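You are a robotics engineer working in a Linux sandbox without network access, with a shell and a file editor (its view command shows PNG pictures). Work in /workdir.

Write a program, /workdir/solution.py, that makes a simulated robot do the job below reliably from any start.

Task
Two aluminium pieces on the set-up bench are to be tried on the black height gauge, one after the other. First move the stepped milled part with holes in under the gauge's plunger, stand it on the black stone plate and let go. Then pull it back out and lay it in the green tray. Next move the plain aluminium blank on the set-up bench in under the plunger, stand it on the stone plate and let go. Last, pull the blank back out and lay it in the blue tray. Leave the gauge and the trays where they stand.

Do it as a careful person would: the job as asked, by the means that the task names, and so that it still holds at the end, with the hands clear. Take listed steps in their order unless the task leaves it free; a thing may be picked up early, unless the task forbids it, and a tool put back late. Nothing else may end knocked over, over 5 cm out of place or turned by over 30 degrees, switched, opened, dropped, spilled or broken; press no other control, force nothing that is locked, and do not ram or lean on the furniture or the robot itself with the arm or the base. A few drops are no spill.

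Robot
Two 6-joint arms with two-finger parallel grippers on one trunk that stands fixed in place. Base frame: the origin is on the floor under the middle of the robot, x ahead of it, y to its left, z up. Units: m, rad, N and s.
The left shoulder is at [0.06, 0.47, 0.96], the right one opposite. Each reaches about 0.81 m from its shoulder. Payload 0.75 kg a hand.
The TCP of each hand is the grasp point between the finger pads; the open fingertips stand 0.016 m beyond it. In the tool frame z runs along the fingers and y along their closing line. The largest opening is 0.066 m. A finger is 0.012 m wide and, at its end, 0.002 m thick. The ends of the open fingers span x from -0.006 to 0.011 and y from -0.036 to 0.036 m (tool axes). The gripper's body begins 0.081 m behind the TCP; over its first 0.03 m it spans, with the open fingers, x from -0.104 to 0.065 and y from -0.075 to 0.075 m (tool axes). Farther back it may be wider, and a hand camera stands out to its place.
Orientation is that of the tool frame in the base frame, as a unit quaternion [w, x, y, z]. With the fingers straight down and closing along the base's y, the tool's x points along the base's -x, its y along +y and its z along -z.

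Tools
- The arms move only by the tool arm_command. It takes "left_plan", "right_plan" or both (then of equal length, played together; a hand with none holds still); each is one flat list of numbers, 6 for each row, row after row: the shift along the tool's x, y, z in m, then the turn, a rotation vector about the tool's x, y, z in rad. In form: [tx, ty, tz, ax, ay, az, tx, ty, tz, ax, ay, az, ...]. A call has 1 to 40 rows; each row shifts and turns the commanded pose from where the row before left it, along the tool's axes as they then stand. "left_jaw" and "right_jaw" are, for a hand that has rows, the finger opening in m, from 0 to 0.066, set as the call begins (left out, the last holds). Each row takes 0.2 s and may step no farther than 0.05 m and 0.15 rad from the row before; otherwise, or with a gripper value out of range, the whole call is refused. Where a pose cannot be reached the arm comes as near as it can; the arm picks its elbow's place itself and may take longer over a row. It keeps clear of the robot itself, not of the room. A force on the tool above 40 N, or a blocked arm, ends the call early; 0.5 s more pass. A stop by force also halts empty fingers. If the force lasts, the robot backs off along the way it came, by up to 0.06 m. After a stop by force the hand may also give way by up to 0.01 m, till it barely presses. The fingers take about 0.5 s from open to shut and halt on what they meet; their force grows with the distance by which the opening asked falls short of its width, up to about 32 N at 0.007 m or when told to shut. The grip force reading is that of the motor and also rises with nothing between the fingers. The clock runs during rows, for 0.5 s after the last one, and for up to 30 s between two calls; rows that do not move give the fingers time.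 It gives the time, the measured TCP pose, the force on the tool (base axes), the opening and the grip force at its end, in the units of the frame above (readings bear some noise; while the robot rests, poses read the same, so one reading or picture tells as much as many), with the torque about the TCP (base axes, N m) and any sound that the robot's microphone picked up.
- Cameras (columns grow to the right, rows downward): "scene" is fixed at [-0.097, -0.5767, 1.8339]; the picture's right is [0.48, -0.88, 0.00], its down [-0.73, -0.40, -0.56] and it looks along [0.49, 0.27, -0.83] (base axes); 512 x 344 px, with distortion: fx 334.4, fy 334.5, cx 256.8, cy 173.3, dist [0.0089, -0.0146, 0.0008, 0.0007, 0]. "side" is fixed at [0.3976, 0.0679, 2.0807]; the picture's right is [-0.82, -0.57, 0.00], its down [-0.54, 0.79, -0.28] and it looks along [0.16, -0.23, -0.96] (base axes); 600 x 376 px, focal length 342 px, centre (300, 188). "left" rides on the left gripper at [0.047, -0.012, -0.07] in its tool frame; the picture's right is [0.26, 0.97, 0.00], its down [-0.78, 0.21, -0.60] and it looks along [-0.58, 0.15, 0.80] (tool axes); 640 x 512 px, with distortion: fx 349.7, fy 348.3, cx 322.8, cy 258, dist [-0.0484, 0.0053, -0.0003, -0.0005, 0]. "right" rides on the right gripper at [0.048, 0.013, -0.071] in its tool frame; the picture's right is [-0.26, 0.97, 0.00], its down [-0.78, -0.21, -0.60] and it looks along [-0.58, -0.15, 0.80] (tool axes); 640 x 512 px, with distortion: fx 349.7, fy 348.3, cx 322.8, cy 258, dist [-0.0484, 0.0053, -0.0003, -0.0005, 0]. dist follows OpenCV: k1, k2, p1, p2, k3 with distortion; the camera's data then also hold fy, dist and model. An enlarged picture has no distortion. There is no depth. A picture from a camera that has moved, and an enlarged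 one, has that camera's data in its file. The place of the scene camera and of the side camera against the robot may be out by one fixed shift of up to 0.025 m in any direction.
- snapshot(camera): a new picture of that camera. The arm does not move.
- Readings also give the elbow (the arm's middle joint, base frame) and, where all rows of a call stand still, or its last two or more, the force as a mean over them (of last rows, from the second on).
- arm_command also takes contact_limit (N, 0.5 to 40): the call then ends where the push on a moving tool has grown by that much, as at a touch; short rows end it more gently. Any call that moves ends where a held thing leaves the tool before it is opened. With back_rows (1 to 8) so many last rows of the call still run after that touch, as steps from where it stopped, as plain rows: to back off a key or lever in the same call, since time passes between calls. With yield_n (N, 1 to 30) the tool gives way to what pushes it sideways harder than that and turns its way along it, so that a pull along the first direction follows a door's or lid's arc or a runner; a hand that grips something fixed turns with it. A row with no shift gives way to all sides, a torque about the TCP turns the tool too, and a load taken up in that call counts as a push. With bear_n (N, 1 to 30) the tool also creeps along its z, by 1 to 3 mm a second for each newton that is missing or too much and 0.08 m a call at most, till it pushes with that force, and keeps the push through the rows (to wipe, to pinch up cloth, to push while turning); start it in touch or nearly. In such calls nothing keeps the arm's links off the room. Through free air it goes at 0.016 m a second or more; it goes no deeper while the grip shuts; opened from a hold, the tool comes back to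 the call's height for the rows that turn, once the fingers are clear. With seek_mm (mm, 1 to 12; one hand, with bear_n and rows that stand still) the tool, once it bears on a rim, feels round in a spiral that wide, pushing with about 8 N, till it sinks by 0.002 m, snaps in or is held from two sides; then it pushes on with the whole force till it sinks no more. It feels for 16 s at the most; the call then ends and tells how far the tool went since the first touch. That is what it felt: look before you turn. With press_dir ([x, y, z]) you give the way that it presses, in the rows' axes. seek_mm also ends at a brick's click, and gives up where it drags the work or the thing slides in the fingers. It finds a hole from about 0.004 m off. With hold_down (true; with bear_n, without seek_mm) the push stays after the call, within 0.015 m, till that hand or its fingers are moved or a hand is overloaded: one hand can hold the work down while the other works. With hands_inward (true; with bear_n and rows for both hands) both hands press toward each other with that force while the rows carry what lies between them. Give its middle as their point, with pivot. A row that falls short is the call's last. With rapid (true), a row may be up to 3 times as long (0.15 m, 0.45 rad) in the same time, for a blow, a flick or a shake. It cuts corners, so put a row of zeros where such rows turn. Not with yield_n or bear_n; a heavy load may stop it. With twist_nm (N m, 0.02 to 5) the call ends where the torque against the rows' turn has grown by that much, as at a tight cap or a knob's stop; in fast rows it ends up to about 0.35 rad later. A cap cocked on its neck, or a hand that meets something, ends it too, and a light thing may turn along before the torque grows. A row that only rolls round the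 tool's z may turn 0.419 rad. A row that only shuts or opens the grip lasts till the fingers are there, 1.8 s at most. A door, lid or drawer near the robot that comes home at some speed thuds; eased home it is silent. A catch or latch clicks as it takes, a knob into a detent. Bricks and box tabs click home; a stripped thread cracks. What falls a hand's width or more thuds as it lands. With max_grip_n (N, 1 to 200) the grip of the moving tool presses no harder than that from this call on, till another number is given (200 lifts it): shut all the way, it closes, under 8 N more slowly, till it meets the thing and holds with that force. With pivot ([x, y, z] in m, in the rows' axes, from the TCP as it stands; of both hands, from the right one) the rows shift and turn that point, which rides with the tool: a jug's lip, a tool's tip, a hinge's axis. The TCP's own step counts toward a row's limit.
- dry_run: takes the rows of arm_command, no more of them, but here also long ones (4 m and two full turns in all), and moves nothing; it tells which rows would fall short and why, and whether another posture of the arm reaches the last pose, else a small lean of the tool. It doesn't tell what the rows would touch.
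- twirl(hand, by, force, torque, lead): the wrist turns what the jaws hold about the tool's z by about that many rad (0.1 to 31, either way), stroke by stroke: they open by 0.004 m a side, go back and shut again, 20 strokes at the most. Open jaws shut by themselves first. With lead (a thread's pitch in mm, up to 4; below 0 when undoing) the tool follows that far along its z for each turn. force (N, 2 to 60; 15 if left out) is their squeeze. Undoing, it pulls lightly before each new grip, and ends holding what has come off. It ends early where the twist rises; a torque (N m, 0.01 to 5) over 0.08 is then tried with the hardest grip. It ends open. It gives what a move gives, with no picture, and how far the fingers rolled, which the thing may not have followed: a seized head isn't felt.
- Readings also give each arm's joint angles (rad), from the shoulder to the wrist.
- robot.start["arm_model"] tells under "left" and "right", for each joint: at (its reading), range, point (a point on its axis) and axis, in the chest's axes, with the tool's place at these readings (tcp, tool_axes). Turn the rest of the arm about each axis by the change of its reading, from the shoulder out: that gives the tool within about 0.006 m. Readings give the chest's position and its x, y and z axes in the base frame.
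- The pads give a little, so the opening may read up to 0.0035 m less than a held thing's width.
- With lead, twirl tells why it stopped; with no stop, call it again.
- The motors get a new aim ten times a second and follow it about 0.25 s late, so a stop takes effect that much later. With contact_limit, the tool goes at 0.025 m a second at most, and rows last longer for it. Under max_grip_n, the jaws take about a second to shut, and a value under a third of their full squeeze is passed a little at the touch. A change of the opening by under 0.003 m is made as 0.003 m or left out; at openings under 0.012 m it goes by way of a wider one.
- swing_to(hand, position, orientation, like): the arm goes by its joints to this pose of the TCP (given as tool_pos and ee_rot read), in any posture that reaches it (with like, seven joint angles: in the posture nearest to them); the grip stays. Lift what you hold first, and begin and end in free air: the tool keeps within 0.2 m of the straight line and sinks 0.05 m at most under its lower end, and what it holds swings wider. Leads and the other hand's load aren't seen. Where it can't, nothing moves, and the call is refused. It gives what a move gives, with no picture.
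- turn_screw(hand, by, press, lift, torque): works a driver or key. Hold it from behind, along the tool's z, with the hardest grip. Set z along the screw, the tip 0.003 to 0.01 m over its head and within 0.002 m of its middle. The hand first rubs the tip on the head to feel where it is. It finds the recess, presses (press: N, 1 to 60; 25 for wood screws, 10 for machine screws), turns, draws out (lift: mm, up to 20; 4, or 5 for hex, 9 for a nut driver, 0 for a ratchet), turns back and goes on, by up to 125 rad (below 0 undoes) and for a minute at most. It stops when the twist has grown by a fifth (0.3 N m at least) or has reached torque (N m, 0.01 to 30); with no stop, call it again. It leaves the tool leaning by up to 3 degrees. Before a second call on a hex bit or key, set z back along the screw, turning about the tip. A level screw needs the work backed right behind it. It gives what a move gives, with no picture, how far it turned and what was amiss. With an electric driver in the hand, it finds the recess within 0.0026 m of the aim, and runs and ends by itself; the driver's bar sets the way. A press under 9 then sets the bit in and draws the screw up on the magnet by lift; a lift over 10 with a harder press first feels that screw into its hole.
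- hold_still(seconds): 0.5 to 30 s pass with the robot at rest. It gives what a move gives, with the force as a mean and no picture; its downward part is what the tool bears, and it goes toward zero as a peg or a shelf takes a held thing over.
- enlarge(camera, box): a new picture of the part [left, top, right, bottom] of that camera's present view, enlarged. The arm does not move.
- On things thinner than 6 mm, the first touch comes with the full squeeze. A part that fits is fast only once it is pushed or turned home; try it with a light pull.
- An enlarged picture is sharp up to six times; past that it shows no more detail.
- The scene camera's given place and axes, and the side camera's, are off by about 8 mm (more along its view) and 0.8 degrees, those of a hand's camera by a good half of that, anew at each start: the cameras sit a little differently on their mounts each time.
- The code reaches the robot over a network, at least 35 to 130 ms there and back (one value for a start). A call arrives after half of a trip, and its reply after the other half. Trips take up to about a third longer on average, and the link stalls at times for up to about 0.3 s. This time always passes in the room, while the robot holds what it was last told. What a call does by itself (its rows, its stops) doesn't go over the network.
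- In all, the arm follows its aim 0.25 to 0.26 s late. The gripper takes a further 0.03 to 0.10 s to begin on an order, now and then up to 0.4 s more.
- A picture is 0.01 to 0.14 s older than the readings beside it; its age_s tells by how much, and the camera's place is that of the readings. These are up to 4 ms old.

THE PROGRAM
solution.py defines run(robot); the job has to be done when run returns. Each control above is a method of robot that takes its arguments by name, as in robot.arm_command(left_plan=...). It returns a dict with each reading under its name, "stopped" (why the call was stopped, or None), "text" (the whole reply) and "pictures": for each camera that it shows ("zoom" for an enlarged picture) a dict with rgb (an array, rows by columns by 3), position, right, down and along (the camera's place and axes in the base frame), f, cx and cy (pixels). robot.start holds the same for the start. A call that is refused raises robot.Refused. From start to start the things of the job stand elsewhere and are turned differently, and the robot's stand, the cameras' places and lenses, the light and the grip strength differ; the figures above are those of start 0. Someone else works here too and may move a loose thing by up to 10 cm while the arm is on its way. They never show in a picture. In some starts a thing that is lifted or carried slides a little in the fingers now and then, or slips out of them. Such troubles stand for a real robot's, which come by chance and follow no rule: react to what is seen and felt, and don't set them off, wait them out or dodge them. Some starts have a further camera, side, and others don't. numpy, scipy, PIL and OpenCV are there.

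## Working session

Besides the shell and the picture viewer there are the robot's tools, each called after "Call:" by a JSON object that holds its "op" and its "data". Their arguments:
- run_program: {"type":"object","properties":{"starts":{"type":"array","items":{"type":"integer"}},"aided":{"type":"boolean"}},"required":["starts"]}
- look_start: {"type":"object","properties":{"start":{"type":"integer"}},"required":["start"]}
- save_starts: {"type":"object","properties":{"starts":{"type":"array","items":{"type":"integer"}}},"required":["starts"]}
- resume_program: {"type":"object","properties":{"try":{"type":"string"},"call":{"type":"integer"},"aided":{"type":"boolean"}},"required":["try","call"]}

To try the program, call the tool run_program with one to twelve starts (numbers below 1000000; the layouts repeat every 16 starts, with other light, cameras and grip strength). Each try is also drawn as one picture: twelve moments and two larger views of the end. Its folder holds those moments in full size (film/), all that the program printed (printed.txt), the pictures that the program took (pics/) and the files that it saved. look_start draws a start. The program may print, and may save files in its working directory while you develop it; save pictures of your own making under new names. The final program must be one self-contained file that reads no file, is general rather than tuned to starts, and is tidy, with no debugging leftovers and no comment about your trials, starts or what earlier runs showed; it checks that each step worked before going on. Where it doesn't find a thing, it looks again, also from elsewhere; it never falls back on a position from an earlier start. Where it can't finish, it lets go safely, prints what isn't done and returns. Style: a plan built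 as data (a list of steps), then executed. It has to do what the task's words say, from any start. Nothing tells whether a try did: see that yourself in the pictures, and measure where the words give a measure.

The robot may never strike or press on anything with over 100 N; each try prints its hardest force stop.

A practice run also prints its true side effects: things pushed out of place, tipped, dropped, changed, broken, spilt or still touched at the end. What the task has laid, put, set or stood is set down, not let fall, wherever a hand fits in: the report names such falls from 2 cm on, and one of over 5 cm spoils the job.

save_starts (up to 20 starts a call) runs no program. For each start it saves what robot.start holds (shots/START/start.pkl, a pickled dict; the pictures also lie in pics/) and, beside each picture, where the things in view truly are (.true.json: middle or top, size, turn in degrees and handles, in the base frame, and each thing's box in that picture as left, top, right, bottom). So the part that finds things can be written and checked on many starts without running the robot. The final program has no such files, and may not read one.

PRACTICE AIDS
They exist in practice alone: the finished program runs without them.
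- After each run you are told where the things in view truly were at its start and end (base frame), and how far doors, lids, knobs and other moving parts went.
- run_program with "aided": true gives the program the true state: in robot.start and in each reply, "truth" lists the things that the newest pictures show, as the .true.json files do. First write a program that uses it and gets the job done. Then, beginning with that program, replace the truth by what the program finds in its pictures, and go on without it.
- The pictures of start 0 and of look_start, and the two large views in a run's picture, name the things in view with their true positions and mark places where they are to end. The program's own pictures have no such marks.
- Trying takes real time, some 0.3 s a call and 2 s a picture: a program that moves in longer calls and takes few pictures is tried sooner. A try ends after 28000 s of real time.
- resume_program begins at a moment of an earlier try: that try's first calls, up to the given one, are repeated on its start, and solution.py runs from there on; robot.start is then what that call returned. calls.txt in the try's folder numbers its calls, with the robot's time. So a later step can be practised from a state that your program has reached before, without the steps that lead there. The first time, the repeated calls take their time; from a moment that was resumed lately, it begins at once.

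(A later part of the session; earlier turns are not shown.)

```bash
cd /workdir && cat src/c_vision.py
```

```text
# --------------------------------------------------------------------------
# Finding shapes in pictures by their edges
# --------------------------------------------------------------------------

def camera_pose(picture):
    axes = np.column_stack([picture["right"], picture["down"], picture["along"]])
    return frame(Rotation.from_matrix(axes).as_matrix(), picture["position"])


def look_up(image, pixels):
    table = np.ascontiguousarray(pixels, np.float32).reshape(-1, *pixels.shape[-2:])
    return cv2.remap(image, table, None, cv2.INTER_LINEAR).reshape(pixels.shape[:-1] + image.shape[2:])


class View:
    """A picture freed of distortion, the run of its edges, the eye that took it, and the camera's supposed pose."""

    def __init__(self, picture, eye, pose, scale=1.0):
        self.eye, self.pose, self.screens = eye, pose, {}
        square = np.array([[picture["f"], 0, picture["cx"]], [0, picture["f"], picture["cy"]], [0, 0, 1]])
        lens = np.array([square[0], [0, picture.get("fy", picture["f"]), picture["cy"]], square[2]])
        rgb = cv2.undistort(picture["rgb"], lens, np.array(picture.get("dist", np.zeros(5))), None, square)
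        rgb = cv2.resize(rgb.astype(np.float32), None, fx=scale, fy=scale, interpolation=cv2.INTER_AREA)
        self.focal = picture["f"] * scale
        self.centre = ((lens[:2, 2] + 0.5) * scale - 0.5).astype(np.float32)
        self.image = cv2.GaussianBlur(rgb, (0, 0), 0.9)
        self.free = np.zeros(rgb.shape[:2], np.float32)
        self.free[4:-4, 4:-4] = 1.0
        detail = self.image - cv2.GaussianBlur(self.image, (0, 0), 4.0) * 0.5
        dx, dy = (cv2.Sobel(detail, cv2.CV_32F, i, 1 - i, scale=0.125) for i in (1, 0))
        xx, yy, xy = (cv2.GaussianBlur((a * b).mean(2), (0, 0), 1.2) for a, b in ((dx, dx), (dy, dy), (dx, dy)))
        self.noise = max(float(np.sqrt(np.percentile(xx + yy, 30))), 0.1)
        self.grain = np.dstack([xx - yy, 2 * xy]) / (xx + yy + (2.5 * self.noise) ** 2)[..., None]

    def pixels(self, points):
        seen = apply(inverse(self.pose), points)
        return seen[..., :2] / np.maximum(seen[..., 2:], 0.005) * self.focal + self.centre

    def shows(self, points):
        return look_up(self.free, self.pixels(points)) > 0.9

    def coloured(self, points, channel):
        """Where the picture has a strong colour of that channel at the points."""
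        rgb = look_up(self.image, self.pixels(points))
        return (rgb.argmax(-1) == channel) & (rgb[..., channel] > 1.25 * rgb[..., 0] + 5)

    def cover(self, points, margin=3):
        """Leave the part of the picture behind these points out of account."""
        hull = cv2.convexHull(self.pixels(points).astype(np.int32))
        cv2.fillConvexPoly(self.free, hull, 0.0)
        cv2.polylines(self.free, [hull], True, 0.0, 2 * margin)

    def draw(self, edges, poses):
        """Pixel, normal, length and depth of each bit of edge, for poses given in the camera's frame."""
        edges, poses = edges.astype(np.float32), poses.astype(np.float32)
        x, y, z = np.moveaxis(poses[:, :3, :3] @ edges[:, :3].T + poses[:, :3, 3:], 1, 0)
        dx, dy, dz = np.moveaxis(poses[:, :3, :3] @ edges[:, 3:6].T, 1, 0)
        eye = -np.einsum("nij,ni->nj", poses[:, :3, :3], poses[:, :3, 3])
        faces = [eye @ face.T >= (edges[:, :3] * face).sum(1) for face in (edges[:, 6:9], edges[:, 9:12])]
        shown = (faces[0] | faces[1]) & (z > 0.02)
        z = np.maximum(z, 0.02)
        nx, ny = y / z * dz - dy, dx - x / z * dz
        length = np.hypot(nx, ny) + 1e-9
        nx, ny = nx / length, ny / length
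        scale = self.focal / z
        offset = edges[:, 12] * np.sqrt(1 + ((nx * x + ny * y) / z) ** 2)
        pixel = np.dstack([(x + nx * offset) * scale, (y + ny * offset) * scale]) + self.centre
        return pixel, np.dstack([nx, ny]), length * scale * shown, z

    def agreement(self, grain, pixel, normal):
        """1 where the picture has an edge across the normal, -1 where it has one along it."""
        found = look_up(grain, pixel)
        nx, ny = normal[..., 0], normal[..., 1]
        return found[..., 0] * (nx * nx - ny * ny) + found[..., 1] * 2 * nx * ny

    def rough_scores(self, edges, poses, blur):
        grain = cv2.GaussianBlur(self.grain * self.free[..., None], (0, 0), blur)
        edges = edges[::len(edges) // 110 + 1]
        scores = []
        for batch in np.array_split(poses, len(poses) // 1000 + 1):
            pixel, normal, length, _ = self.draw(edges, batch)
            length = np.minimum(length, 20.0)
            scores.append((self.agreement(grain, pixel, normal) * length).sum(1) / (length.sum(1) + 1e-6))
        return np.concatenate(scores)

    def nearest_edges(self, pixel, normal, reach):
        """For each pixel, how far along its normal the likeliest edge lies, and how clear that edge is."""
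        across = np.arange(-reach - 2, reach + 3)
        spots = pixel[:, None] + across[:, None] * normal[:, None]
        along = normal[:, None, ::-1] * (1, -1)
        profile = np.mean([look_up(self.image, spots + along * k) for k in (-4, -2, 0, 2, 4)], axis=0)
        slope = np.sqrt(((profile[:, 2:] - profile[:, :-2]) ** 2).mean(2)) / 2
        before, here, after = slope[:, :-2], slope[:, 1:-1], slope[:, 2:]
        agreement = np.maximum(self.agreement(self.grain, spots[:, 2:-2], normal[:, None]), 0)
        clear = (here >= before) * (here > after) * np.sqrt(agreement) * here / (here + 3 * self.noise)
        best = np.argmax(clear * np.exp(-(across[2:-2] / reach) ** 2), axis=1)
        pick = np.arange(len(pixel)), best
        fraction = (after - before)[pick] / (2 * (2 * here - before - after)[pick] + 1e-6)
        return best - reach + np.clip(fraction, -0.5, 0.5), clear[pick]


def hidden(points, eye, placed, margin):
    """Which of the points lie behind a solid of the placed bodies (a dict of their poses)."""
    result = np.zeros(len(points), bool)
    for body, pose in placed.items():
        start, end = apply(inverse(pose), points)[:, None], apply(inverse(pose), eye)
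        half = body.solids[:, 3:6] - 0.15 * body.solids[:, 6:] - 0.0007
        way = end - start + 1e-9
        low, high = ((body.solids[:, :3] + side * half - start) / way for side in (-1, 1))
        enter, leave = np.minimum(low, high).max(2), np.maximum(low, high).min(2)
        result |= ((enter < leave) & (enter > 0) & (enter < 1)
                   & (enter * np.linalg.norm(way, axis=2) > margin[:, None])).any(1)
    return result


def shown_edges(view, camera, placed, body):
    """The bits of a body's edges that are in plain view: rows, world points, pixels, normals, lengths, depths."""
    pixel, normal, length, depth = (part[0] for part in view.draw(body.edges, (inverse(camera) @ placed[body])[None]))
    points = apply(placed[body], body.edges[:, :3])
    keep = (length > 0.5) & (look_up(view.free, pixel) > 0.9)
    keep[keep] = ~hidden(points[keep], camera[:3, 3], {**placed, **view.screens}, 1.5 * np.abs(body.edges[keep, 12]))
    return [part[keep] for part in (body.edges, points, pixel, normal, np.minimum(length, 20.0), depth)]


def support(view, camera, placed, body):
    """How many pixels of a body's edges should show, and how well the picture bears them out, from 0 to 1.

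    A piece is marked down for a side that is missing, and for being mostly out of sight.
    """
    edges, _, pixel, normal, length, _ = shown_edges(view, camera, placed, body)
    if len(edges) == 0:
        return 0.0, 0.0
    miss, clear = view.nearest_edges(pixel, normal, 2)
    found = np.minimum(clear / 0.4, 1.0) * np.exp(-(miss / 2.0) ** 2)
    if not isinstance(body, Piece):
        return length.sum(), found @ length / max(length.sum(), 250.0)
    found = (found + np.clip(view.agreement(view.grain, pixel, normal) / 0.8, -1.0, 1.0)) / 2
    whole = np.minimum(view.draw(body.edges, (inverse(camera) @ placed[body])[None])[2], 20.0).sum()
    sides = [(edges[:, 3 + axis] != 0) & (edges[:, 1 - axis] * sign > 0) for axis in (0, 1) for sign in (1, -1)]
    corners = [(edges[:, 5] != 0) & (edges[:, :2] * (x, y) > 0).all(1) for x in (1, -1) for y in (1, -1)]
    sides, corners = ([part for part in parts if length[part].sum() > 20] for parts in (sides, corners))
    shares = [np.average(found[part], weights=length[part]) for part in sides + corners * (len(sides) < 3)]
    weakest = min(shares) if len(shares) > 2 else 0.0
    in_sight = min(1.0, length.sum() / whole / 0.55)
    return length.sum(), (0.75 * np.average(found, weights=length) + 0.25 * weakest) * in_sight


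Fit = namedtuple("Fit", "view camera placed change spread quality overall strain")


def refine(view, prior, camera, placed, reaches=(6, 5, 4, 3, 2, 2)):
    """Draw the camera and the bodies onto the picture's edges, sought within so many pixels, round by round.

    prior is the covariance of six numbers by which the camera may be off the view's pose, and six for each body.
    """
    firmness, first = inverse(prior), placed
    change = np.r_[difference(camera, view.pose), np.zeros(6 * len(placed))]
    for reach in reaches:
        matrix, vector = firmness.copy(), -firmness @ change
        for i, body in enumerate(placed):
            _, points, pixel, normal, length, depth = shown_edges(view, camera, placed, body)
            if len(points) == 0:
                continue
            miss, clear = view.nearest_edges(pixel, normal, reach)
            slant = -((pixel - view.centre) * normal).sum(1)
            pull = np.c_[normal * view.focal, slant] / depth[:, None] @ camera[:3, :3].T
            slopes = np.c_[-pull, -np.cross(points - camera[:3, 3], pull),
                           pull, np.cross(points - placed[body][:3, 3], pull)]
            weight = clear * length / 25 / (1 + (miss / (0.5 * reach)) ** 2) / (0.4 * reach) ** 2
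            rows = np.r_[:6, 6 + 6 * i:12 + 6 * i]
            matrix[np.ix_(rows, rows)] += slopes.T @ (slopes * weight[:, None])
            vector[rows] += slopes.T @ (miss * weight)
        change = change + np.linalg.solve(matrix, vector)
        camera = nudged(view.pose, change[:6])
        placed = {body: nudged(first[body], part) for body, part in zip(first, change[6:].reshape(-1, 6))}
    lengths, shares = np.array([support(view, camera, placed, body) for body in placed]).reshape(-1, 2).T
    return Fit(view, camera, placed, change, inverse(matrix), dict(zip(placed, shares)),
               shares @ lengths / max(lengths.sum(), 100.0), 0.004 * change @ firmness @ change)


def distinct(view, edges, poses, scores, count):
    """Indices of the best poses, leaving out those that look like a better one."""
    order = np.argsort(-scores)[:400]
    pixel = view.draw(edges[::len(edges) // 20 + 1], poses[order])[0]
    chosen = []
    for i in range(len(order)):
        if len(chosen) < count and all(np.abs(pixel[i] - pixel[k]).mean() > 5 for k in chosen):
            chosen.append(i)
    return order[chosen]


def homed(view, edges, seen, start, changes):
    """The pose near start that scores best, in two rounds of the changes; seen() puts poses in the camera's frame."""
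    for share, blur in ((1.0, 3.0), (0.4, 2.0)):
        near = nudged(start, changes * share)
        start = near[np.argmax(view.rough_scores(edges, seen(near), blur))]
    return start


def find_camera(view, prior, placed):
    """The best fit of the camera to the placed bodies, sought all over its doubt against the first of them."""
    fits = [refine(view, prior, view.pose, placed, (*wide, 4, 3, 2, 2)) for wide in ((), (10, 8, 6, 5))]
    rows = [np.zeros((0, 13))]
    for body, pose in placed.items():
        edges, points = shown_edges(view, view.pose, placed, body)[:2]
        rows.append(np.c_[points, edges[:, 3:6] @ pose[:3, :3].T, np.zeros((len(edges), 6)), edges[:, 12]])
    edges = np.vstack(rows)
    if len(edges) >= 15:
        relative = np.eye(6, len(prior))
        relative[:3, 6:9] = -np.eye(3)
        changes = np.random.default_rng(0).multivariate_normal(np.zeros(6), relative @ prior @ relative.T, 30000)
        cameras = nudged(view.pose, changes)
        worlds = inverse(cameras)
        for start in cameras[distinct(view, edges, worlds, view.rough_scores(edges, worlds, 4.0), 6)]:
            fits.append(refine(view, prior, homed(view, edges, inverse, start, changes[:1500] * 0.4), placed))
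    return max(fits, key=lambda fit: fit.overall - fit.strain)


def find_body(view, prior, camera, placed, body, poses, doubt):
    """The best fit with one more body, which is within that doubt of one of the poses."""
    def seen(pose):
        return inverse(camera) @ pose

    prior = block_diag(prior, np.diag((8 * doubt + 1e-5) ** 2))
    changes = np.random.default_rng(0).normal(size=(150 * np.count_nonzero(doubt), 6)) * doubt
    best = distinct(view, body.edges, seen(poses), view.rough_scores(body.edges, seen(poses), 2.5), 10)
    starts = [homed(view, body.edges, seen, start, changes) for start in poses[best]]
    fits = [refine(view, prior, camera, {**placed, body: start}) for start in starts]
    return max(fits, key=lambda fit: fit.quality[body] - fit.strain)
```

```bash
cd /workdir && cat src/d_map.py src/e_arm.py
```

```text
# --------------------------------------------------------------------------
# The map: where the things, the cameras and the hands truly are
# --------------------------------------------------------------------------

SEEN, SURE = 0.5, 0.66  # how well a picture has to bear a body out


def merit(fit, body):
    """How believable a fit of the body is. A pose that is not upright has to be borne out better."""
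    return fit.quality[body] - fit.strain - 0.07 * (tilt_of(fit.placed[body]) > 0.001)


class Map:
    """One Kalman filter over the places of the bodies and the errors of the eyes, which are cameras and arms."""

    def __init__(self, bodies):
        self.bodies, self.rows, self.spread = bodies, {}, np.zeros((0, 0))
        self.misses = {body: [] for body in bodies}  # where a close look has not found it

    def loosen(self, part, doubt, keep=0.0):
        """Keep only that share of the part's old doubt and its ties to the others, and add a new doubt."""
        if part not in self.rows:
            self.rows[part] = len(self.spread) + np.arange(len(doubt))
            self.spread = np.pad(self.spread, (0, len(doubt)))
        rows = self.rows[part]
        self.spread[:, rows] *= keep
        self.spread.T[:, rows] *= keep
        self.spread[rows, rows] += np.square(doubt)

    def placed(self, but=None):
        return {body: body.pose for body in self.bodies if body.pose is not None and body is not but}

    def prior(self, view, placed):
        """How the camera and the bodies hang on the filter's numbers, and the covariance that this gives them."""
        slopes = np.zeros((6 + 6 * len(placed), len(self.spread)))
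        slopes[:6, self.rows[view.eye]] = view.eye.slopes()
        for i, body in enumerate(placed):
            slopes[6 + 6 * i + np.arange(6), self.rows[body]] = 1.0
        noise = np.r_[[0.0007] * 3, [0.002] * 3, [0.0006, 0.0006, 1e-5, 1e-5, 1e-5, 0.004] * len(placed)]
        return slopes, slopes @ self.spread @ slopes.T + np.diag(noise ** 2)

    def learn(self, fit):
        slopes, prior = self.prior(fit.view, fit.placed)
        gain = self.spread @ slopes.T @ inverse(prior)
        self.spread -= gain @ (prior - fit.spread) @ gain.T
        self.spread = (self.spread + self.spread.T) / 2
        for part, rows in self.rows.items():
            part.adjust(gain[rows] @ fit.change)

    def fit(self, view, placed):
        return find_camera(view, self.prior(view, placed)[1], placed)

    def search(self, view, body, centre, radius):
        """The best fit of the body anywhere within radius of centre; None if the view shows no place for it."""
        others = self.placed(but=body)
        known = self.fit(view, others)
        prior, camera = self.prior(view, others)[1], known.camera if known.overall > SEEN else view.pose
        guesses = [(self.standing(view, body, centre, radius), np.array([0.003, 0.003, 0.0, 0.0, 0.0, 0.06]))]
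        if body.fallen and not isinstance(view.eye, FixedCamera):
            guesses.append((self.tumbled(body, centre, min(radius, 0.09)), np.repeat([0.003, 0.09], 3)))
        fits = [find_body(view, prior, camera, others, body, poses, doubt) for poses, doubt in guesses if len(poses)]
        return max(fits, key=lambda fit: merit(fit, body), default=None)

    def adopt(self, fit, body):
        """Put the body where a search has found it."""
        body.pose = fit.placed[body]
        self.loosen(body, body.doubt(0.1, 0.5))
        placed = self.placed()
        self.learn(refine(fit.view, self.prior(fit.view, placed)[1], fit.camera, placed, (3, 2, 2)))

    def sight(self, view, body, radius):
        """Look for the body in a view, first where it should be and then within radius; learn from it if it shows."""
        fit = self.fit(view, {body: body.pose, **self.placed(but=body)})
        if merit(fit, body) < SURE or body.fallen:
            other = self.search(view, body, body.place, radius)
            if other and merit(other, body) > max(merit(fit, body) + 0.05, SEEN):
                self.adopt(other, body)
                return True
        if merit(fit, body) > SEEN:
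            self.learn(fit)
        return merit(fit, body) > SEEN

    def floor(self, points):
        """The height of the bench, or of the tray or plate that lies on it, under each of the points."""
        heights = np.full(np.shape(points)[:-1], BENCH)
        for stand in self.placed():
            if isinstance(stand, Stand):
                heights = np.maximum(heights, stand.height_under(points))
        return heights

    def tumbled(self, piece, centre, radius):
        """Poses of a piece any way up within radius of centre, let down so that they rest on two sides."""
        cells, steps = span(-0.16, 0.16, 0.002), span(-radius, radius, 0.007)
        ground = self.floor(centre + np.stack(np.meshgrid(cells, cells, 0.0), -1)[:, :, 0]).astype(np.float32)
        spots, sides = np.column_stack(combinations(steps, steps)), level(span(0, 315, 45) * DEGREE)
        poses = []
        for attitude in frame(Rotation.random(4000, 0).as_matrix()) @ frame(position=-piece.middle):
            points = apply(attitude, piece.points)
            points = points[points[:, 2] < 0.008]
            rises = look_up(ground, (spots[:, None] + points[:, :2] - cells[0]) / 0.002) - points[:, 2]
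            touching = rises > rises.max(1, keepdims=True) - 0.007
            steady = (touching @ (points @ sides.T > 0).astype(np.float32)).all(1)
            poses.append(shifted(attitude, np.c_[spots + centre[:2], rises.max(1) - 0.002][steady]))
        return np.concatenate(poses)

    def standing(self, view, body, centre, radius):
        """Upright poses that the body could have, in view and within reach of the job."""
        steps = span(-radius, radius, 0.005 if isinstance(body, Piece) else 0.007)
        spots = np.column_stack(combinations(centre[0] + steps, centre[1] + steps, BENCH))
        if isinstance(body, Piece):
            spots[:, 2] = self.floor(spots)
        keep = view.shows(spots + UP * 0.02) & (np.abs(spots[:, 0] - 0.64) < 0.17)
        for other in self.placed(but=body):
            keep &= other.distance(spots + UP * 0.016) > 0.014
        for miss in self.misses[body] if isinstance(view.eye, FixedCamera) else []:
            keep &= np.linalg.norm(spots - miss, axis=1) > 0.025
        if body.colour is not None:
            ring = level(span(0, 315, 45) * DEGREE) * 0.08
            keep &= view.coloured(spots[:, None] + ring, body.colour).mean(1) > 0.6
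        return upright(spots[keep, None], body.yaws + (0.0 if body.pose is None else body.yaw)).reshape(-1, 4, 4)


class FixedCamera:
    """A camera that stands in the room, a little off its given place."""

    DOUBT = np.array([0.015] * 3 + [0.012] * 3)

    def __init__(self, robot, name, chart):
        self.robot, self.name = robot, name
        self.picture = robot.start["pictures"][name]
        self.pose = camera_pose(self.picture)
        chart.loosen(self, self.DOUBT)

    def slopes(self):
        return np.eye(6)

    def adjust(self, change):
        self.pose = nudged(self.pose, change)

    def enlarged(self, centre, radius):
        """An enlarged picture of what lies within radius of centre; None if that is out of sight."""
        x, y, depth = apply(inverse(self.pose), centre)
        size = np.array(self.picture["rgb"].shape[1::-1])
        pixel = np.array([x, y]) / depth * self.picture["f"] + (self.picture["cx"], self.picture["cy"])
        if depth < 0.1 or np.any(np.abs(pixel - size / 2) > size / 2 + 0.5 * radius / depth * self.picture["f"]):
            return None
        half = size / size[1] * np.clip(radius / depth * self.picture["f"], size[1] / 12, size[1] / 2)
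        pixel = np.clip(pixel, half, size - half)
        corners = np.r_[pixel - half, pixel + half].round().astype(int).tolist()
        return self.robot.enlarge(camera=self.name, box=corners)["pictures"]["zoom"]

    def view(self, picture):
        return View(picture, self, self.pose)


# --------------------------------------------------------------------------
# Moving an arm
# --------------------------------------------------------------------------

class Setback(Exception):
    """Something did not go as planned; the step may be tried again."""


class Overload(Setback):
    """An arm has stopped because of the force on it."""


Held = namedtuple("Held", "body hold width")  # hold is the tool's pose in the body's frame


def friction(joints, load):
    """How far each joint's aim has to lead it to make it go backward (first row) and forward (second row)."""
    lifting = 0.03 + 0.03 * np.sin(joints[1])
    leads = np.array([[-0.003, -lifting, -0.014, -0.004, -0.006, -0.003], [0.003, -0.002, 0.004, 0.005, 0.004, 0.003]])
    return leads - load * np.array([0.0, 0.028, 0.013, 0.0, 0.006, 0.0])


class Arm:
    """An arm with its hand and camera. Joints are as they read; poses are where the tool truly is."""

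    LOW = np.array([-1.5, -0.6, 0.25, -2.5, 0.17, -2.8])
    HIGH = np.array([1.5, 1.5, 2.45, 2.5, 2.1, 2.8])
    LEVERS = np.array([0.7, 0.6, 0.45, 0.2, 0.2, 0.2])
    OFFSET_DOUBT = np.array([1.6, 1.0, 1.5, 4.0, 2.0, 3.0]) * DEGREE
    LOCAL_DOUBT = np.array([0.0025] * 3 + [0.009] * 3)
    STRENGTH = 14.5  # N m that the shoulder can be trusted to raise

    def __init__(self, robot, side, chart):
        self.robot, self.side, self.map = robot, side, chart
        self.chain = Chain(robot.start["arm_model"][side], np.array(robot.start["chest position"]))
        self.read(robot.start)
        self.aim = self.last_look = self.chain.pose(self.joints)
        self.bias = np.zeros((2, 6))  # what the joints need beyond friction()
        self.errors = np.zeros(12)  # offsets of the joints, then a nudge of the tool that holds only nearby
        self.mount = self.given_mount = inverse(self.aim) @ camera_pose(robot.start["pictures"][side])
        self.mount_quality = 0.0
        self.held = None
        self.load = 0.0  # kg that the hand bears; below zero it presses down
        self.points = hand_points(side, OPEN)
        chart.loosen(self, np.r_[self.OFFSET_DOUBT, self.LOCAL_DOUBT])

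    def read(self, reply):
        rotation = Rotation.from_quat(np.roll(reply[self.side + "_ee_rot"], -1)).as_matrix()
        self.joints = self.chain.joints(frame(rotation, reply[self.side + "_tool_pos"]))
        self.gap = reply[self.side + "_finger_gap"]

    def pose_at(self, joints, errors=None):
        errors = self.errors if errors is None else errors
        return nudged(self.chain.pose(joints + errors[:6]), errors[6:])

    @property
    def pose(self):
        return self.pose_at(self.joints)

    def distance(self, points):
        return np.linalg.norm((points - self.chain.shoulder)[..., :2], axis=-1)

    def joints_for(self, poses, least_bend=0.27):
        """Joints for the poses; out of reach, those that come nearest."""
        return self.chain.joints(nudged(poses, -self.errors[6:]), least_bend + self.errors[2]) - self.errors[:6]

    def effort(self, poses, load=0.0, least_bend=0.1):
        """A cost that grows as the elbow or the wrist straightens, and is infinite beyond the joints' limits."""
        joints = self.joints_for(poses, least_bend)
        cost = (np.maximum(0.75 - joints[..., 2], 0) / 0.35) ** 2 + (np.maximum(0.5 - joints[..., 4], 0) / 0.25) ** 2
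        cost += load * (np.maximum(0.9 - joints[..., 2], 0) / 0.1) ** 2
        return np.where(((joints > self.LOW) & (joints < self.HIGH)).all(-1), cost, np.inf)

    def overstrain(self, joints, load):
        """By how much the torque of the arm's weight and its load is beyond the shoulder's strength."""
        reach = self.distance(self.chain.pose(joints)[..., :3, 3])
        return np.maximum(5.5 * np.sin(joints[..., 1]) + (11.3 + 9.8 * load) * reach - self.STRENGTH, 0.0)

    def slopes(self):
        camera = self.pose @ self.mount
        return np.column_stack([difference(self.pose_at(self.joints, self.errors + step) @ self.mount, camera)
                                for step in np.eye(12) * 1e-5]) / 1e-5

    def adjust(self, change):
        self.errors = self.errors + change

    def view(self):
        """A picture from the hand. The fingers in it show how the camera sits on the hand, and are then covered."""
        picture = self.robot.snapshot(camera=self.side)["pictures"][self.side]
        reading = camera_pose(picture) @ inverse(self.given_mount)
        keep = np.exp(-separation(reading, self.last_look) / 0.2)
        self.joints, self.last_look = self.chain.joints(reading), reading
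        self.errors[6:] *= keep
        self.map.loosen(self, np.r_[[0.0005] * 6, self.LOCAL_DOUBT * np.sqrt(1 - keep ** 2)], np.repeat([1.0, keep], 6))
        if self.mount_quality < 0.85:
            prior = np.diag(np.repeat([0.003, 0.006, 1e-6, 1e-6], 3) ** 2)
            fingers = {seen_fingers(self.side, self.gap): frame()}
            fit = find_camera(View(picture, self, self.given_mount), prior, fingers)
            if fit.overall > self.mount_quality:
                self.mount, self.mount_quality = fit.camera, fit.overall
        view = View(picture, self, self.pose @ self.mount, 0.625)
        for side in (1, -1):
            view.cover(apply(self.pose, finger_corners(self.gap, side)))
        if self.held:
            view.cover(apply(self.pose @ inverse(self.held.hold), self.held.body.points), 8)
        return view

    def send(self, aims, **options):
        """Command the arm through the poses, in rows that are short enough."""
        rows = []
        for aim in aims:
            for pose in straight(self.aim, aim, 0.028)[1:]:
                step, self.aim = inverse(self.aim) @ pose, pose
                rows.append(np.r_[step[:3, 3], turn_vector(step[:3, :3])])
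        for first in range(0, len(rows), 40):
            plan = np.ravel(rows[first:first + 40]).tolist()
            reply = self.robot.arm_command(**{self.side + "_plan": plan}, **options)
            self.read(reply)
            trouble = reply["stopped"] or next((key for key in reply if "reach" in key), None)
            if trouble:
                self.anchor()
                raise (Overload if "force" in trouble else Setback)(f"the {self.side} arm was held up: {trouble}")

    def anchor(self):
        """Set the robot's aim to where the arm stands, so that it is known."""
        self.aim = self.chain.pose(self.joints)
        orientation = np.roll(Rotation.from_matrix(self.aim[:3, :3]).as_quat(), 1).tolist()
        try:
            self.read(self.robot.swing_to(hand=self.side, position=self.aim[:3, 3].tolist(), orientation=orientation))
        except self.robot.Refused:
            pass

    def follow(self, route, pace, learn=True):
        """Go through the joints of the route. A stretched arm may read its own friction as a bump; it tries on."""
        for tries_left in (2, 1, 0):
            try:
                return self.drive(route, pace, learn)
            except Overload:
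                if not tries_left or self.joints[2] > 0.85:
                    raise
                route = route[np.linalg.norm((route - self.joints) * self.LEVERS, axis=1).argmin():]

    def drive(self, route, pace, learn):
        """Command the route, easing in and out, and lead each joint by as much as it will trail."""
        if self.load > 0 and self.overstrain(self.joints, self.load) and route[-1, 1] > self.joints[1] - 0.04:
            route = self.chain.leant(route, self.joints[1])
        route = np.vstack([self.joints, route])
        lengths = np.r_[0.0, np.cumsum(np.linalg.norm(np.diff(route, axis=0) * self.LEVERS, axis=1))]
        shares = (1 - np.cos(np.linspace(0, np.pi, int(1.6 * lengths[-1] / pace) + 3))) / 2
        goals = np.column_stack([np.interp(shares * lengths[-1], lengths, column) for column in route.T])
        at, run, aims = self.joints, np.zeros(6), []
        for goal in goals[1:]:
            step = np.where(np.abs(goal - at) > 0.001, goal - at, 0.0)
            run = np.where(step * run < 0, step, run + step)
            backward, forward = friction(goal, self.load) + self.bias
            leads = (forward + backward) / 2 + np.sign(run) * (forward - backward) / 2
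            aims += [at + leads] * (not aims)
            at = at + step
            aims.append(at + leads)
        self.send(self.chain.pose(np.array(aims + aims[-1:])))
        if learn:
            missed = np.array([run < 0, run > 0]) * np.clip(at - self.joints, -0.02, 0.02)
            self.bias = np.clip(self.bias + missed, -0.03, 0.03)

    def settle(self, pose, tolerance=0.0015, tries=4):
        """Close in on a pose that the arm has come near."""
        goal = self.joints_for(pose)
        for _ in range(tries):
            if separation(self.pose, self.pose_at(goal), 0.05) < tolerance:
                break
            self.follow(goal[None], 0.01)

    def line(self, pose, pace=0.015, learn=True):
        self.follow(self.joints_for(straight(self.pose, pose, 0.01)[1:]), pace, learn)

    def reach(self, pose, tolerance=0.0015):
        self.line(pose)
        self.settle(pose, tolerance)

    def jaw(self, opening, force=200.0):
        self.send([self.aim] * 4, **{self.side + "_jaw": opening}, max_grip_n=force)
```

```bash
cd /workdir && cat src/f_plan.py
```

```text
# --------------------------------------------------------------------------
# Choosing grips and ways
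# --------------------------------------------------------------------------

STAND_OFF = 0.075  # how far back along its fingers a hand begins an approach
PLUNGER_RISE = 0.024
Motion = namedtuple("Motion", "cost arm lifting hold width way goal", defaults=(np.inf,) + (None,) * 6)


def clearance(points, poses, obstacles):
    """For each pose, how far the points that it carries stay from the obstacles and from the bench."""
    moved = apply(poses, points)
    return np.min([moved[..., 2] - BENCH] + [body.distance(moved) for body in obstacles], axis=0).min(-1)


def cramp(room, wanted=0.014):
    """A cost that grows as room gets scarce."""
    return np.where(room < 0.003, np.inf, (np.maximum(wanted - room, 0) / 0.005) ** 2)


def least(things, costs, count):
    """At most that many of the things, those of least finite cost, and their costs."""
    best = np.argsort(costs)[:min(np.isfinite(costs).sum(), count)]
    return things[best], costs[best]


def cheapest(costs, surcharge):
    """The least total of a cost and its surcharge, and its index; surcharges are worked out only as needed."""
    order = least(np.arange(len(costs)), costs, 8000)[0]
    best = np.inf, 0
    for first in range(0, len(order), 200):
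        batch = order[first:first + 200]
        if costs[batch[0]] >= best[0]:
            break
        totals = costs[batch] + surcharge(batch)
        best = min(best, (totals.min(), batch[totals.argmin()]))
    return best


def pad_pose(point, heading, dip):
    """The tool's pose that has the fingers touch at the point."""
    return tool_pose(point, heading, dip) @ inverse(PAD)


def squared(hold):
    """A hold of a piece once the shutting fingers have turned the piece square to them."""
    pad = (hold @ PAD)[..., :3, 3]
    return upright(pad, -wrapped(bearing(hold[..., 1]), np.pi / 2)) @ shifted(hold, -pad)


def leaving_effort(arm, poses):
    """The effort of drawing the hand back along its fingers from the poses; its last part need not be exact."""
    return 0.3 * arm.effort(backed(poses, 0.025)) + 0.2 * arm.effort(backed(poses, STAND_OFF), least_bend=0.3)


def approach_effort(arm, poses, load=0.0):
    return arm.effort(poses, load) + leaving_effort(arm, poses)


def approach_room(arm, poses, obstacles):
    return clearance(arm.points, np.array([poses, backed(poses, 0.035)]), obstacles).min(0)


def holds(arm, piece, pose, lifting, obstacles):
    """The arm's best holds of a piece at that pose, and their costs. One that is only slid may be held off centre."""
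    quarters = (0, 1, 2, 3) if piece.length < OPEN - 0.009 else (0, 2)
    skews = span(-15, 15, 7.5) if lifting or pose[2, 3] < BENCH + PLATE_TOP / 2 else [0.0]
    dips = (20, 25, 30, 35, 40, 45, 50, 57, 65, 73, 81, 88) if lifting else span(16, 46, 2.5)
    quarter, skew, dip, back = combinations(quarters, skews, dips, span(0.0, 0.033, 0.0055))
    across = quarter % 2 == 1
    points = UP * (piece.height - 0.011) - back[:, None] * level(quarter * np.pi / 2)
    grips = pad_pose(points, quarter * np.pi / 2 + skew * DEGREE, dip * DEGREE)
    costs = (skew / 9) ** 2 + across + (back / (0.007 if lifting else 0.022)) ** 2 + ((dip - 55) / 50) ** 2
    costs += approach_effort(arm, pose @ grips, piece.mass * lifting)
    costs[(back > np.where(across, piece.width, piece.length) / 2 - 0.005) | (across & (skew != 0))] = np.inf
    grips, costs = least(grips, costs, 400)
    return least(grips, costs + cramp(approach_room(arm, pose @ grips, obstacles)), 90)


def plan_motion(arm, piece, pose, routes, route_costs, lifting, obstacles):
    """The arm's best Motion to bring a piece from pose along one of the routes. Lifted, it may land a bit tilted.

    A route is a row of poses of the piece. The Motion's hold is the tool's pose in the piece's frame, width is the
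    opening that this takes, and way holds the tool's poses along the route.
    """
    grips, grip_costs = holds(arm, piece, pose, lifting, obstacles)
    routes = np.concatenate([routes, routes @ upright(np.zeros(3), np.pi)])
    tilts = np.array([0.0, -5.0, 5.0, -10.0, 10.0] if lifting else [0.0])
    tilted = squared(grips) @ (PAD @ frame(turn(LEFT, tilts * DEGREE)) @ inverse(PAD))[:, None]
    ways = routes[:, None, None] @ tilted[:, :, None]
    yawing = wrapped(bearing(routes[:, -1, :, 0]) - bearing(pose[:, 0]))
    first = arm.joints_for(pose @ grips)
    changes = arm.joints_for(ways) - first[:, None]
    rolling, raising = np.abs(changes[..., 3::2]).max((-1, -2)), np.maximum(-changes[..., -1, 1], 0) * lifting
    costs = np.tile(route_costs, 2)[:, None, None] + (tilts[:, None] / 7) ** 2 + grip_costs
    costs += arm.effort(ways, piece.mass * (lifting or routes.shape[1] > 1)).max(-1)
    costs += np.minimum(arm.overstrain(first, piece.mass) / 0.2, raising / 0.015) ** 2
    costs += (yawing[:, None, None] ** 2 + (rolling / 1.5) ** 4) * (0.2 if lifting else 2.0)
    across = np.abs(grips[:, 1, 1]) < 0.7
    if routes.shape[1] > 1:
        costs[..., across] = np.inf
    ways, shut = ways.reshape(-1, *routes.shape[1:]), hand_points(arm.side, piece.width)
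    skirt = piece.raised[piece.raised[:, 2] == piece.raised[:, 2].min()]

    def surcharge(batch):
        way, grip = ways[batch], grips[batch % len(grips)]
        rooms = [approach_room(arm, way[:, -1], obstacles), clearance(shut, way, obstacles).min(1)]
        for share in () if lifting else (0.0, 0.35, 0.7):
            passing = partway(pose @ grip, way[:, 0], share)
            rooms.append(clearance(shut, passing, obstacles))
            rooms.append(clearance(skirt, passing @ inverse(squared(grip)), obstacles) + 0.014 * (1 - share))
        return leaving_effort(arm, way[:, -1]) + cramp(np.min(rooms, axis=0))

    cost, best = cheapest(costs.ravel(), surcharge)
    if np.isinf(cost):
        return Motion()
    route, _, grip = np.unravel_index(best, costs.shape)
    width = piece.length if across[grip] else piece.width
    return Motion(cost, arm, lifting, grips[grip], width, ways[best], routes[route, -1])


def best_of(motions):
    return min(motions, key=lambda motion: motion.cost)


def tipping_routes(piece, pose, goals, costs, gauge):
    """Routes from pose to the goals on which a piece lifts the plunger by itself, and their costs."""
    leans, beyond, lifts = np.transpose([(0, -15, 0), *piece.tipping, (0, 1000 * piece.width / 2, 0)])
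    pivots = frame(position=-np.outer(np.sign(leans), LEFT) * piece.solids[0, 4])
    route, mirror = frame(turn(AHEAD, -leans * DEGREE)) @ pivots, np.diag([1.0, -1.0, 1.0, 1.0])
    route[:, 1, 3] += beyond / 1000 - apply(route, (0.0, piece.width / 2, piece.height))[:, 1]
    route[:, 2, 3] += lifts / 1000
    route[0, 0, 3] = -piece.length / 2 - 0.01
    routes = np.concatenate([goals @ route, goals @ mirror @ route @ mirror])
    firsts = routes[:, 0, :3, 3]
    lead_in = shifted(pose, np.array([0.3, 0.6])[:, None, None] * (firsts - pose[:3, 3]))
    room = clearance(piece.raised, lead_in, [gauge]).min(0)
    costs = np.tile(costs, 2) + cramp(room, 0.01) + (np.linalg.norm(firsts - pose[:3, 3], axis=1) / 0.05) ** 2
    return least(routes, costs, 60)


def free_goals(piece, goals, costs, obstacles):
    """The best of the goals where the piece has room to stand, as routes of one pose, and their costs."""
    return least(goals[:, None], costs + cramp(clearance(piece.raised, goals, obstacles)), 300)


def carrying_way(arm, end, obstacles):
    """Joints from above the hand to above end that keep it and its piece low but clear; None if there are none.

    The way bows toward the robot to pass what is tall, and dips the hand to keep the wrist from straightening.
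    Where the load is too much for the shoulder, the elbow does the lifting.
    """
    piece = arm.held.body
    points = np.vstack([arm.points, apply(inverse(arm.held.hold), piece.points)])
    lifts, line = span(0.012, 0.08, 0.004), straight(arm.pose, end, 0.012)
    steps = np.arange(len(line))
    middle = np.sin(steps / steps[-1] * np.pi).clip(0) ** 0.6
    lean = min(arm.joints[1], arm.joints_for(end)[1]) if arm.overstrain(arm.joints, piece.mass) else -np.pi
    best = np.inf, None
    for extra, bow, dip in sorted((20 * bow + dip / 15, bow, dip) for bow in span(0, 0.1, 0.02) for dip in (0, 9, 18)):
        if extra >= best[0]:
            break
        way = shifted(line @ frame(turn(LEFT, dip * DEGREE * middle)), -np.outer(middle, AHEAD * bow))
        joints = arm.chain.leant(arm.joints_for(shifted(way[:, None], np.outer(lifts, UP))), lean)
        poses = arm.pose_at(joints)
        room = np.minimum(clearance(points, poses, obstacles), 0.019)
        lowest = (room >= room.max(1, keepdims=True) - 0.002).argmax(1)
        chosen = steps, (lowest - 2 * (np.abs(steps[:, None] - steps) - 1).clip(0)).max(1)
        cost = extra + cramp(room[chosen].min(), 0.017) + 0.5 * arm.effort(poses[chosen], piece.mass).mean()
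        if cost < best[0]:
            best = cost, joints[chosen]
    return best[1]


def drawn_back(arm, joints):
    """Joints that have the hand steeper, higher and nearer the shoulder."""
    pose = arm.pose_at(joints)
    position = pose[:3, 3] + UP * 0.06 - 0.08 * level(joints[0])
    heading = joints[0] + 0.6 * wrapped(bearing(pose[:, 1]) - np.pi / 2 - joints[0])
    return arm.joints_for(tool_pose(position, heading, 60 * DEGREE), least_bend=0.5)


def resting(arm):
    return arm.chain.joints(tool_pose(arm.chain.shoulder + (0.3, 0.0, 0.15), 0.0, 75 * DEGREE))


def leg(arm, start, end):
    """Joints from start to end, with the hand going straight where the arm can do that smoothly."""
    joints = arm.joints_for(straight(arm.pose_at(start), arm.pose_at(end), 0.01))
    smooth = np.abs(np.diff(joints, axis=0)).max() < 0.25 and joints[:, 4].min() > arm.LOW[4]
    return joints if smooth else np.linspace(start, end, 30)


def travelling_way(arm, goal, obstacles):
    """Joints on a way to the goal for an empty hand, with as few detours as leave room enough."""
    leave, enter = drawn_back(arm, arm.joints), drawn_back(arm, goal)
    wanted = min(0.028, clearance(arm.points, arm.pose_at(np.array([arm.joints, goal])), obstacles).min() - 0.003)
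    best = -np.inf, None
    for stops in ([], [leave], [enter], [leave, enter], [leave, drawn_back(arm, leave), drawn_back(arm, enter), enter],
                  [leave, resting(arm), enter]):
        route = np.vstack([leg(arm, start, end) for start, end in zip([arm.joints, *stops], [*stops, goal])])
        room = clearance(arm.points, arm.pose_at(route), obstacles).min()
        if room >= wanted:
            return route
        best = max(best, (room, route), key=lambda way: way[0])
    if best[0] < min(0.008, wanted - 0.002):
        raise Setback(f"there is no free way for the {arm.side} hand")
    return best[1]


def viewpoint(arm, point, distance, obstacles):
    """Joints from which the hand's camera has the point in plain view, about that far ahead of the fingers."""
    swing, dip, extra = combinations((0, -12, 12, -25, 25), span(35, 75, 5), span(0.0, 0.15, 0.025))
    poses = tool_pose(point, bearing(point - arm.chain.shoulder) + swing * DEGREE, dip * DEGREE)
    poses = poses @ frame(position=np.outer(distance + extra, (0.22, 0.0, -1.0)))
    costs = arm.effort(poses) + (swing / 25) ** 2 + ((dip - 60) / 15) ** 2 + extra / 0.04
    cost, best = cheapest(costs, lambda batch: cramp(clearance(arm.points, poses[batch], obstacles), 0.035))
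    return arm.joints_for(poses[best]) if np.isfinite(cost) else None


def plunger_hold(arm, gauge, obstacles):
    """A pose that grips the plunger by its knob and from which it can be lifted; None if there is none."""
    heading, dip = combinations(span(-60, 60, 4), span(2, 38, 4))
    poses = backed(pad_pose(gauge.place + UP * KNOB_HEIGHT, heading * DEGREE, dip * DEGREE), -0.002)
    ends = np.array([poses, shifted(poses, UP * PLUNGER_RISE)])
    costs = approach_effort(arm, ends).mean(0) + (dip / 40) ** 2
    cost, best = cheapest(costs, lambda batch: cramp(approach_room(arm, ends[:, batch], obstacles).min(0), 0.018))
    return poses[best] if np.isfinite(cost) else None


def plan_push(arm, piece, obstacles):
    """The first and last pose, in the piece's frame, of a push on its near side that turns it; or None."""
    end, swing, dip = combinations((-1, 1), span(-30, 30, 10) * DEGREE, span(35, 65, 5) * DEGREE)
    shoulder = piece.local(arm.chain.shoulder)
    near = np.sign(shoulder[1])
    heading = -near * np.pi / 2 + swing
    points = np.outer(end, AHEAD) * (piece.length / 2 - 0.012) + LEFT * near * piece.width / 2 + UP * 0.024
    pushes = np.array([pad_pose(points - LEFT * near * way, heading, dip) for way in (-0.018, 0.03)])
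    poses = piece.pose @ pushes
    costs = approach_effort(arm, poses[0]) + arm.effort(poses[1]) + (swing / 0.3) ** 2 + end * shoulder[0] / 0.03
    cost, best = cheapest(costs, lambda batch: cramp(approach_room(arm, poses[:, batch], obstacles).min(0)))
    return pushes[:, best] if np.isfinite(cost) else None
```

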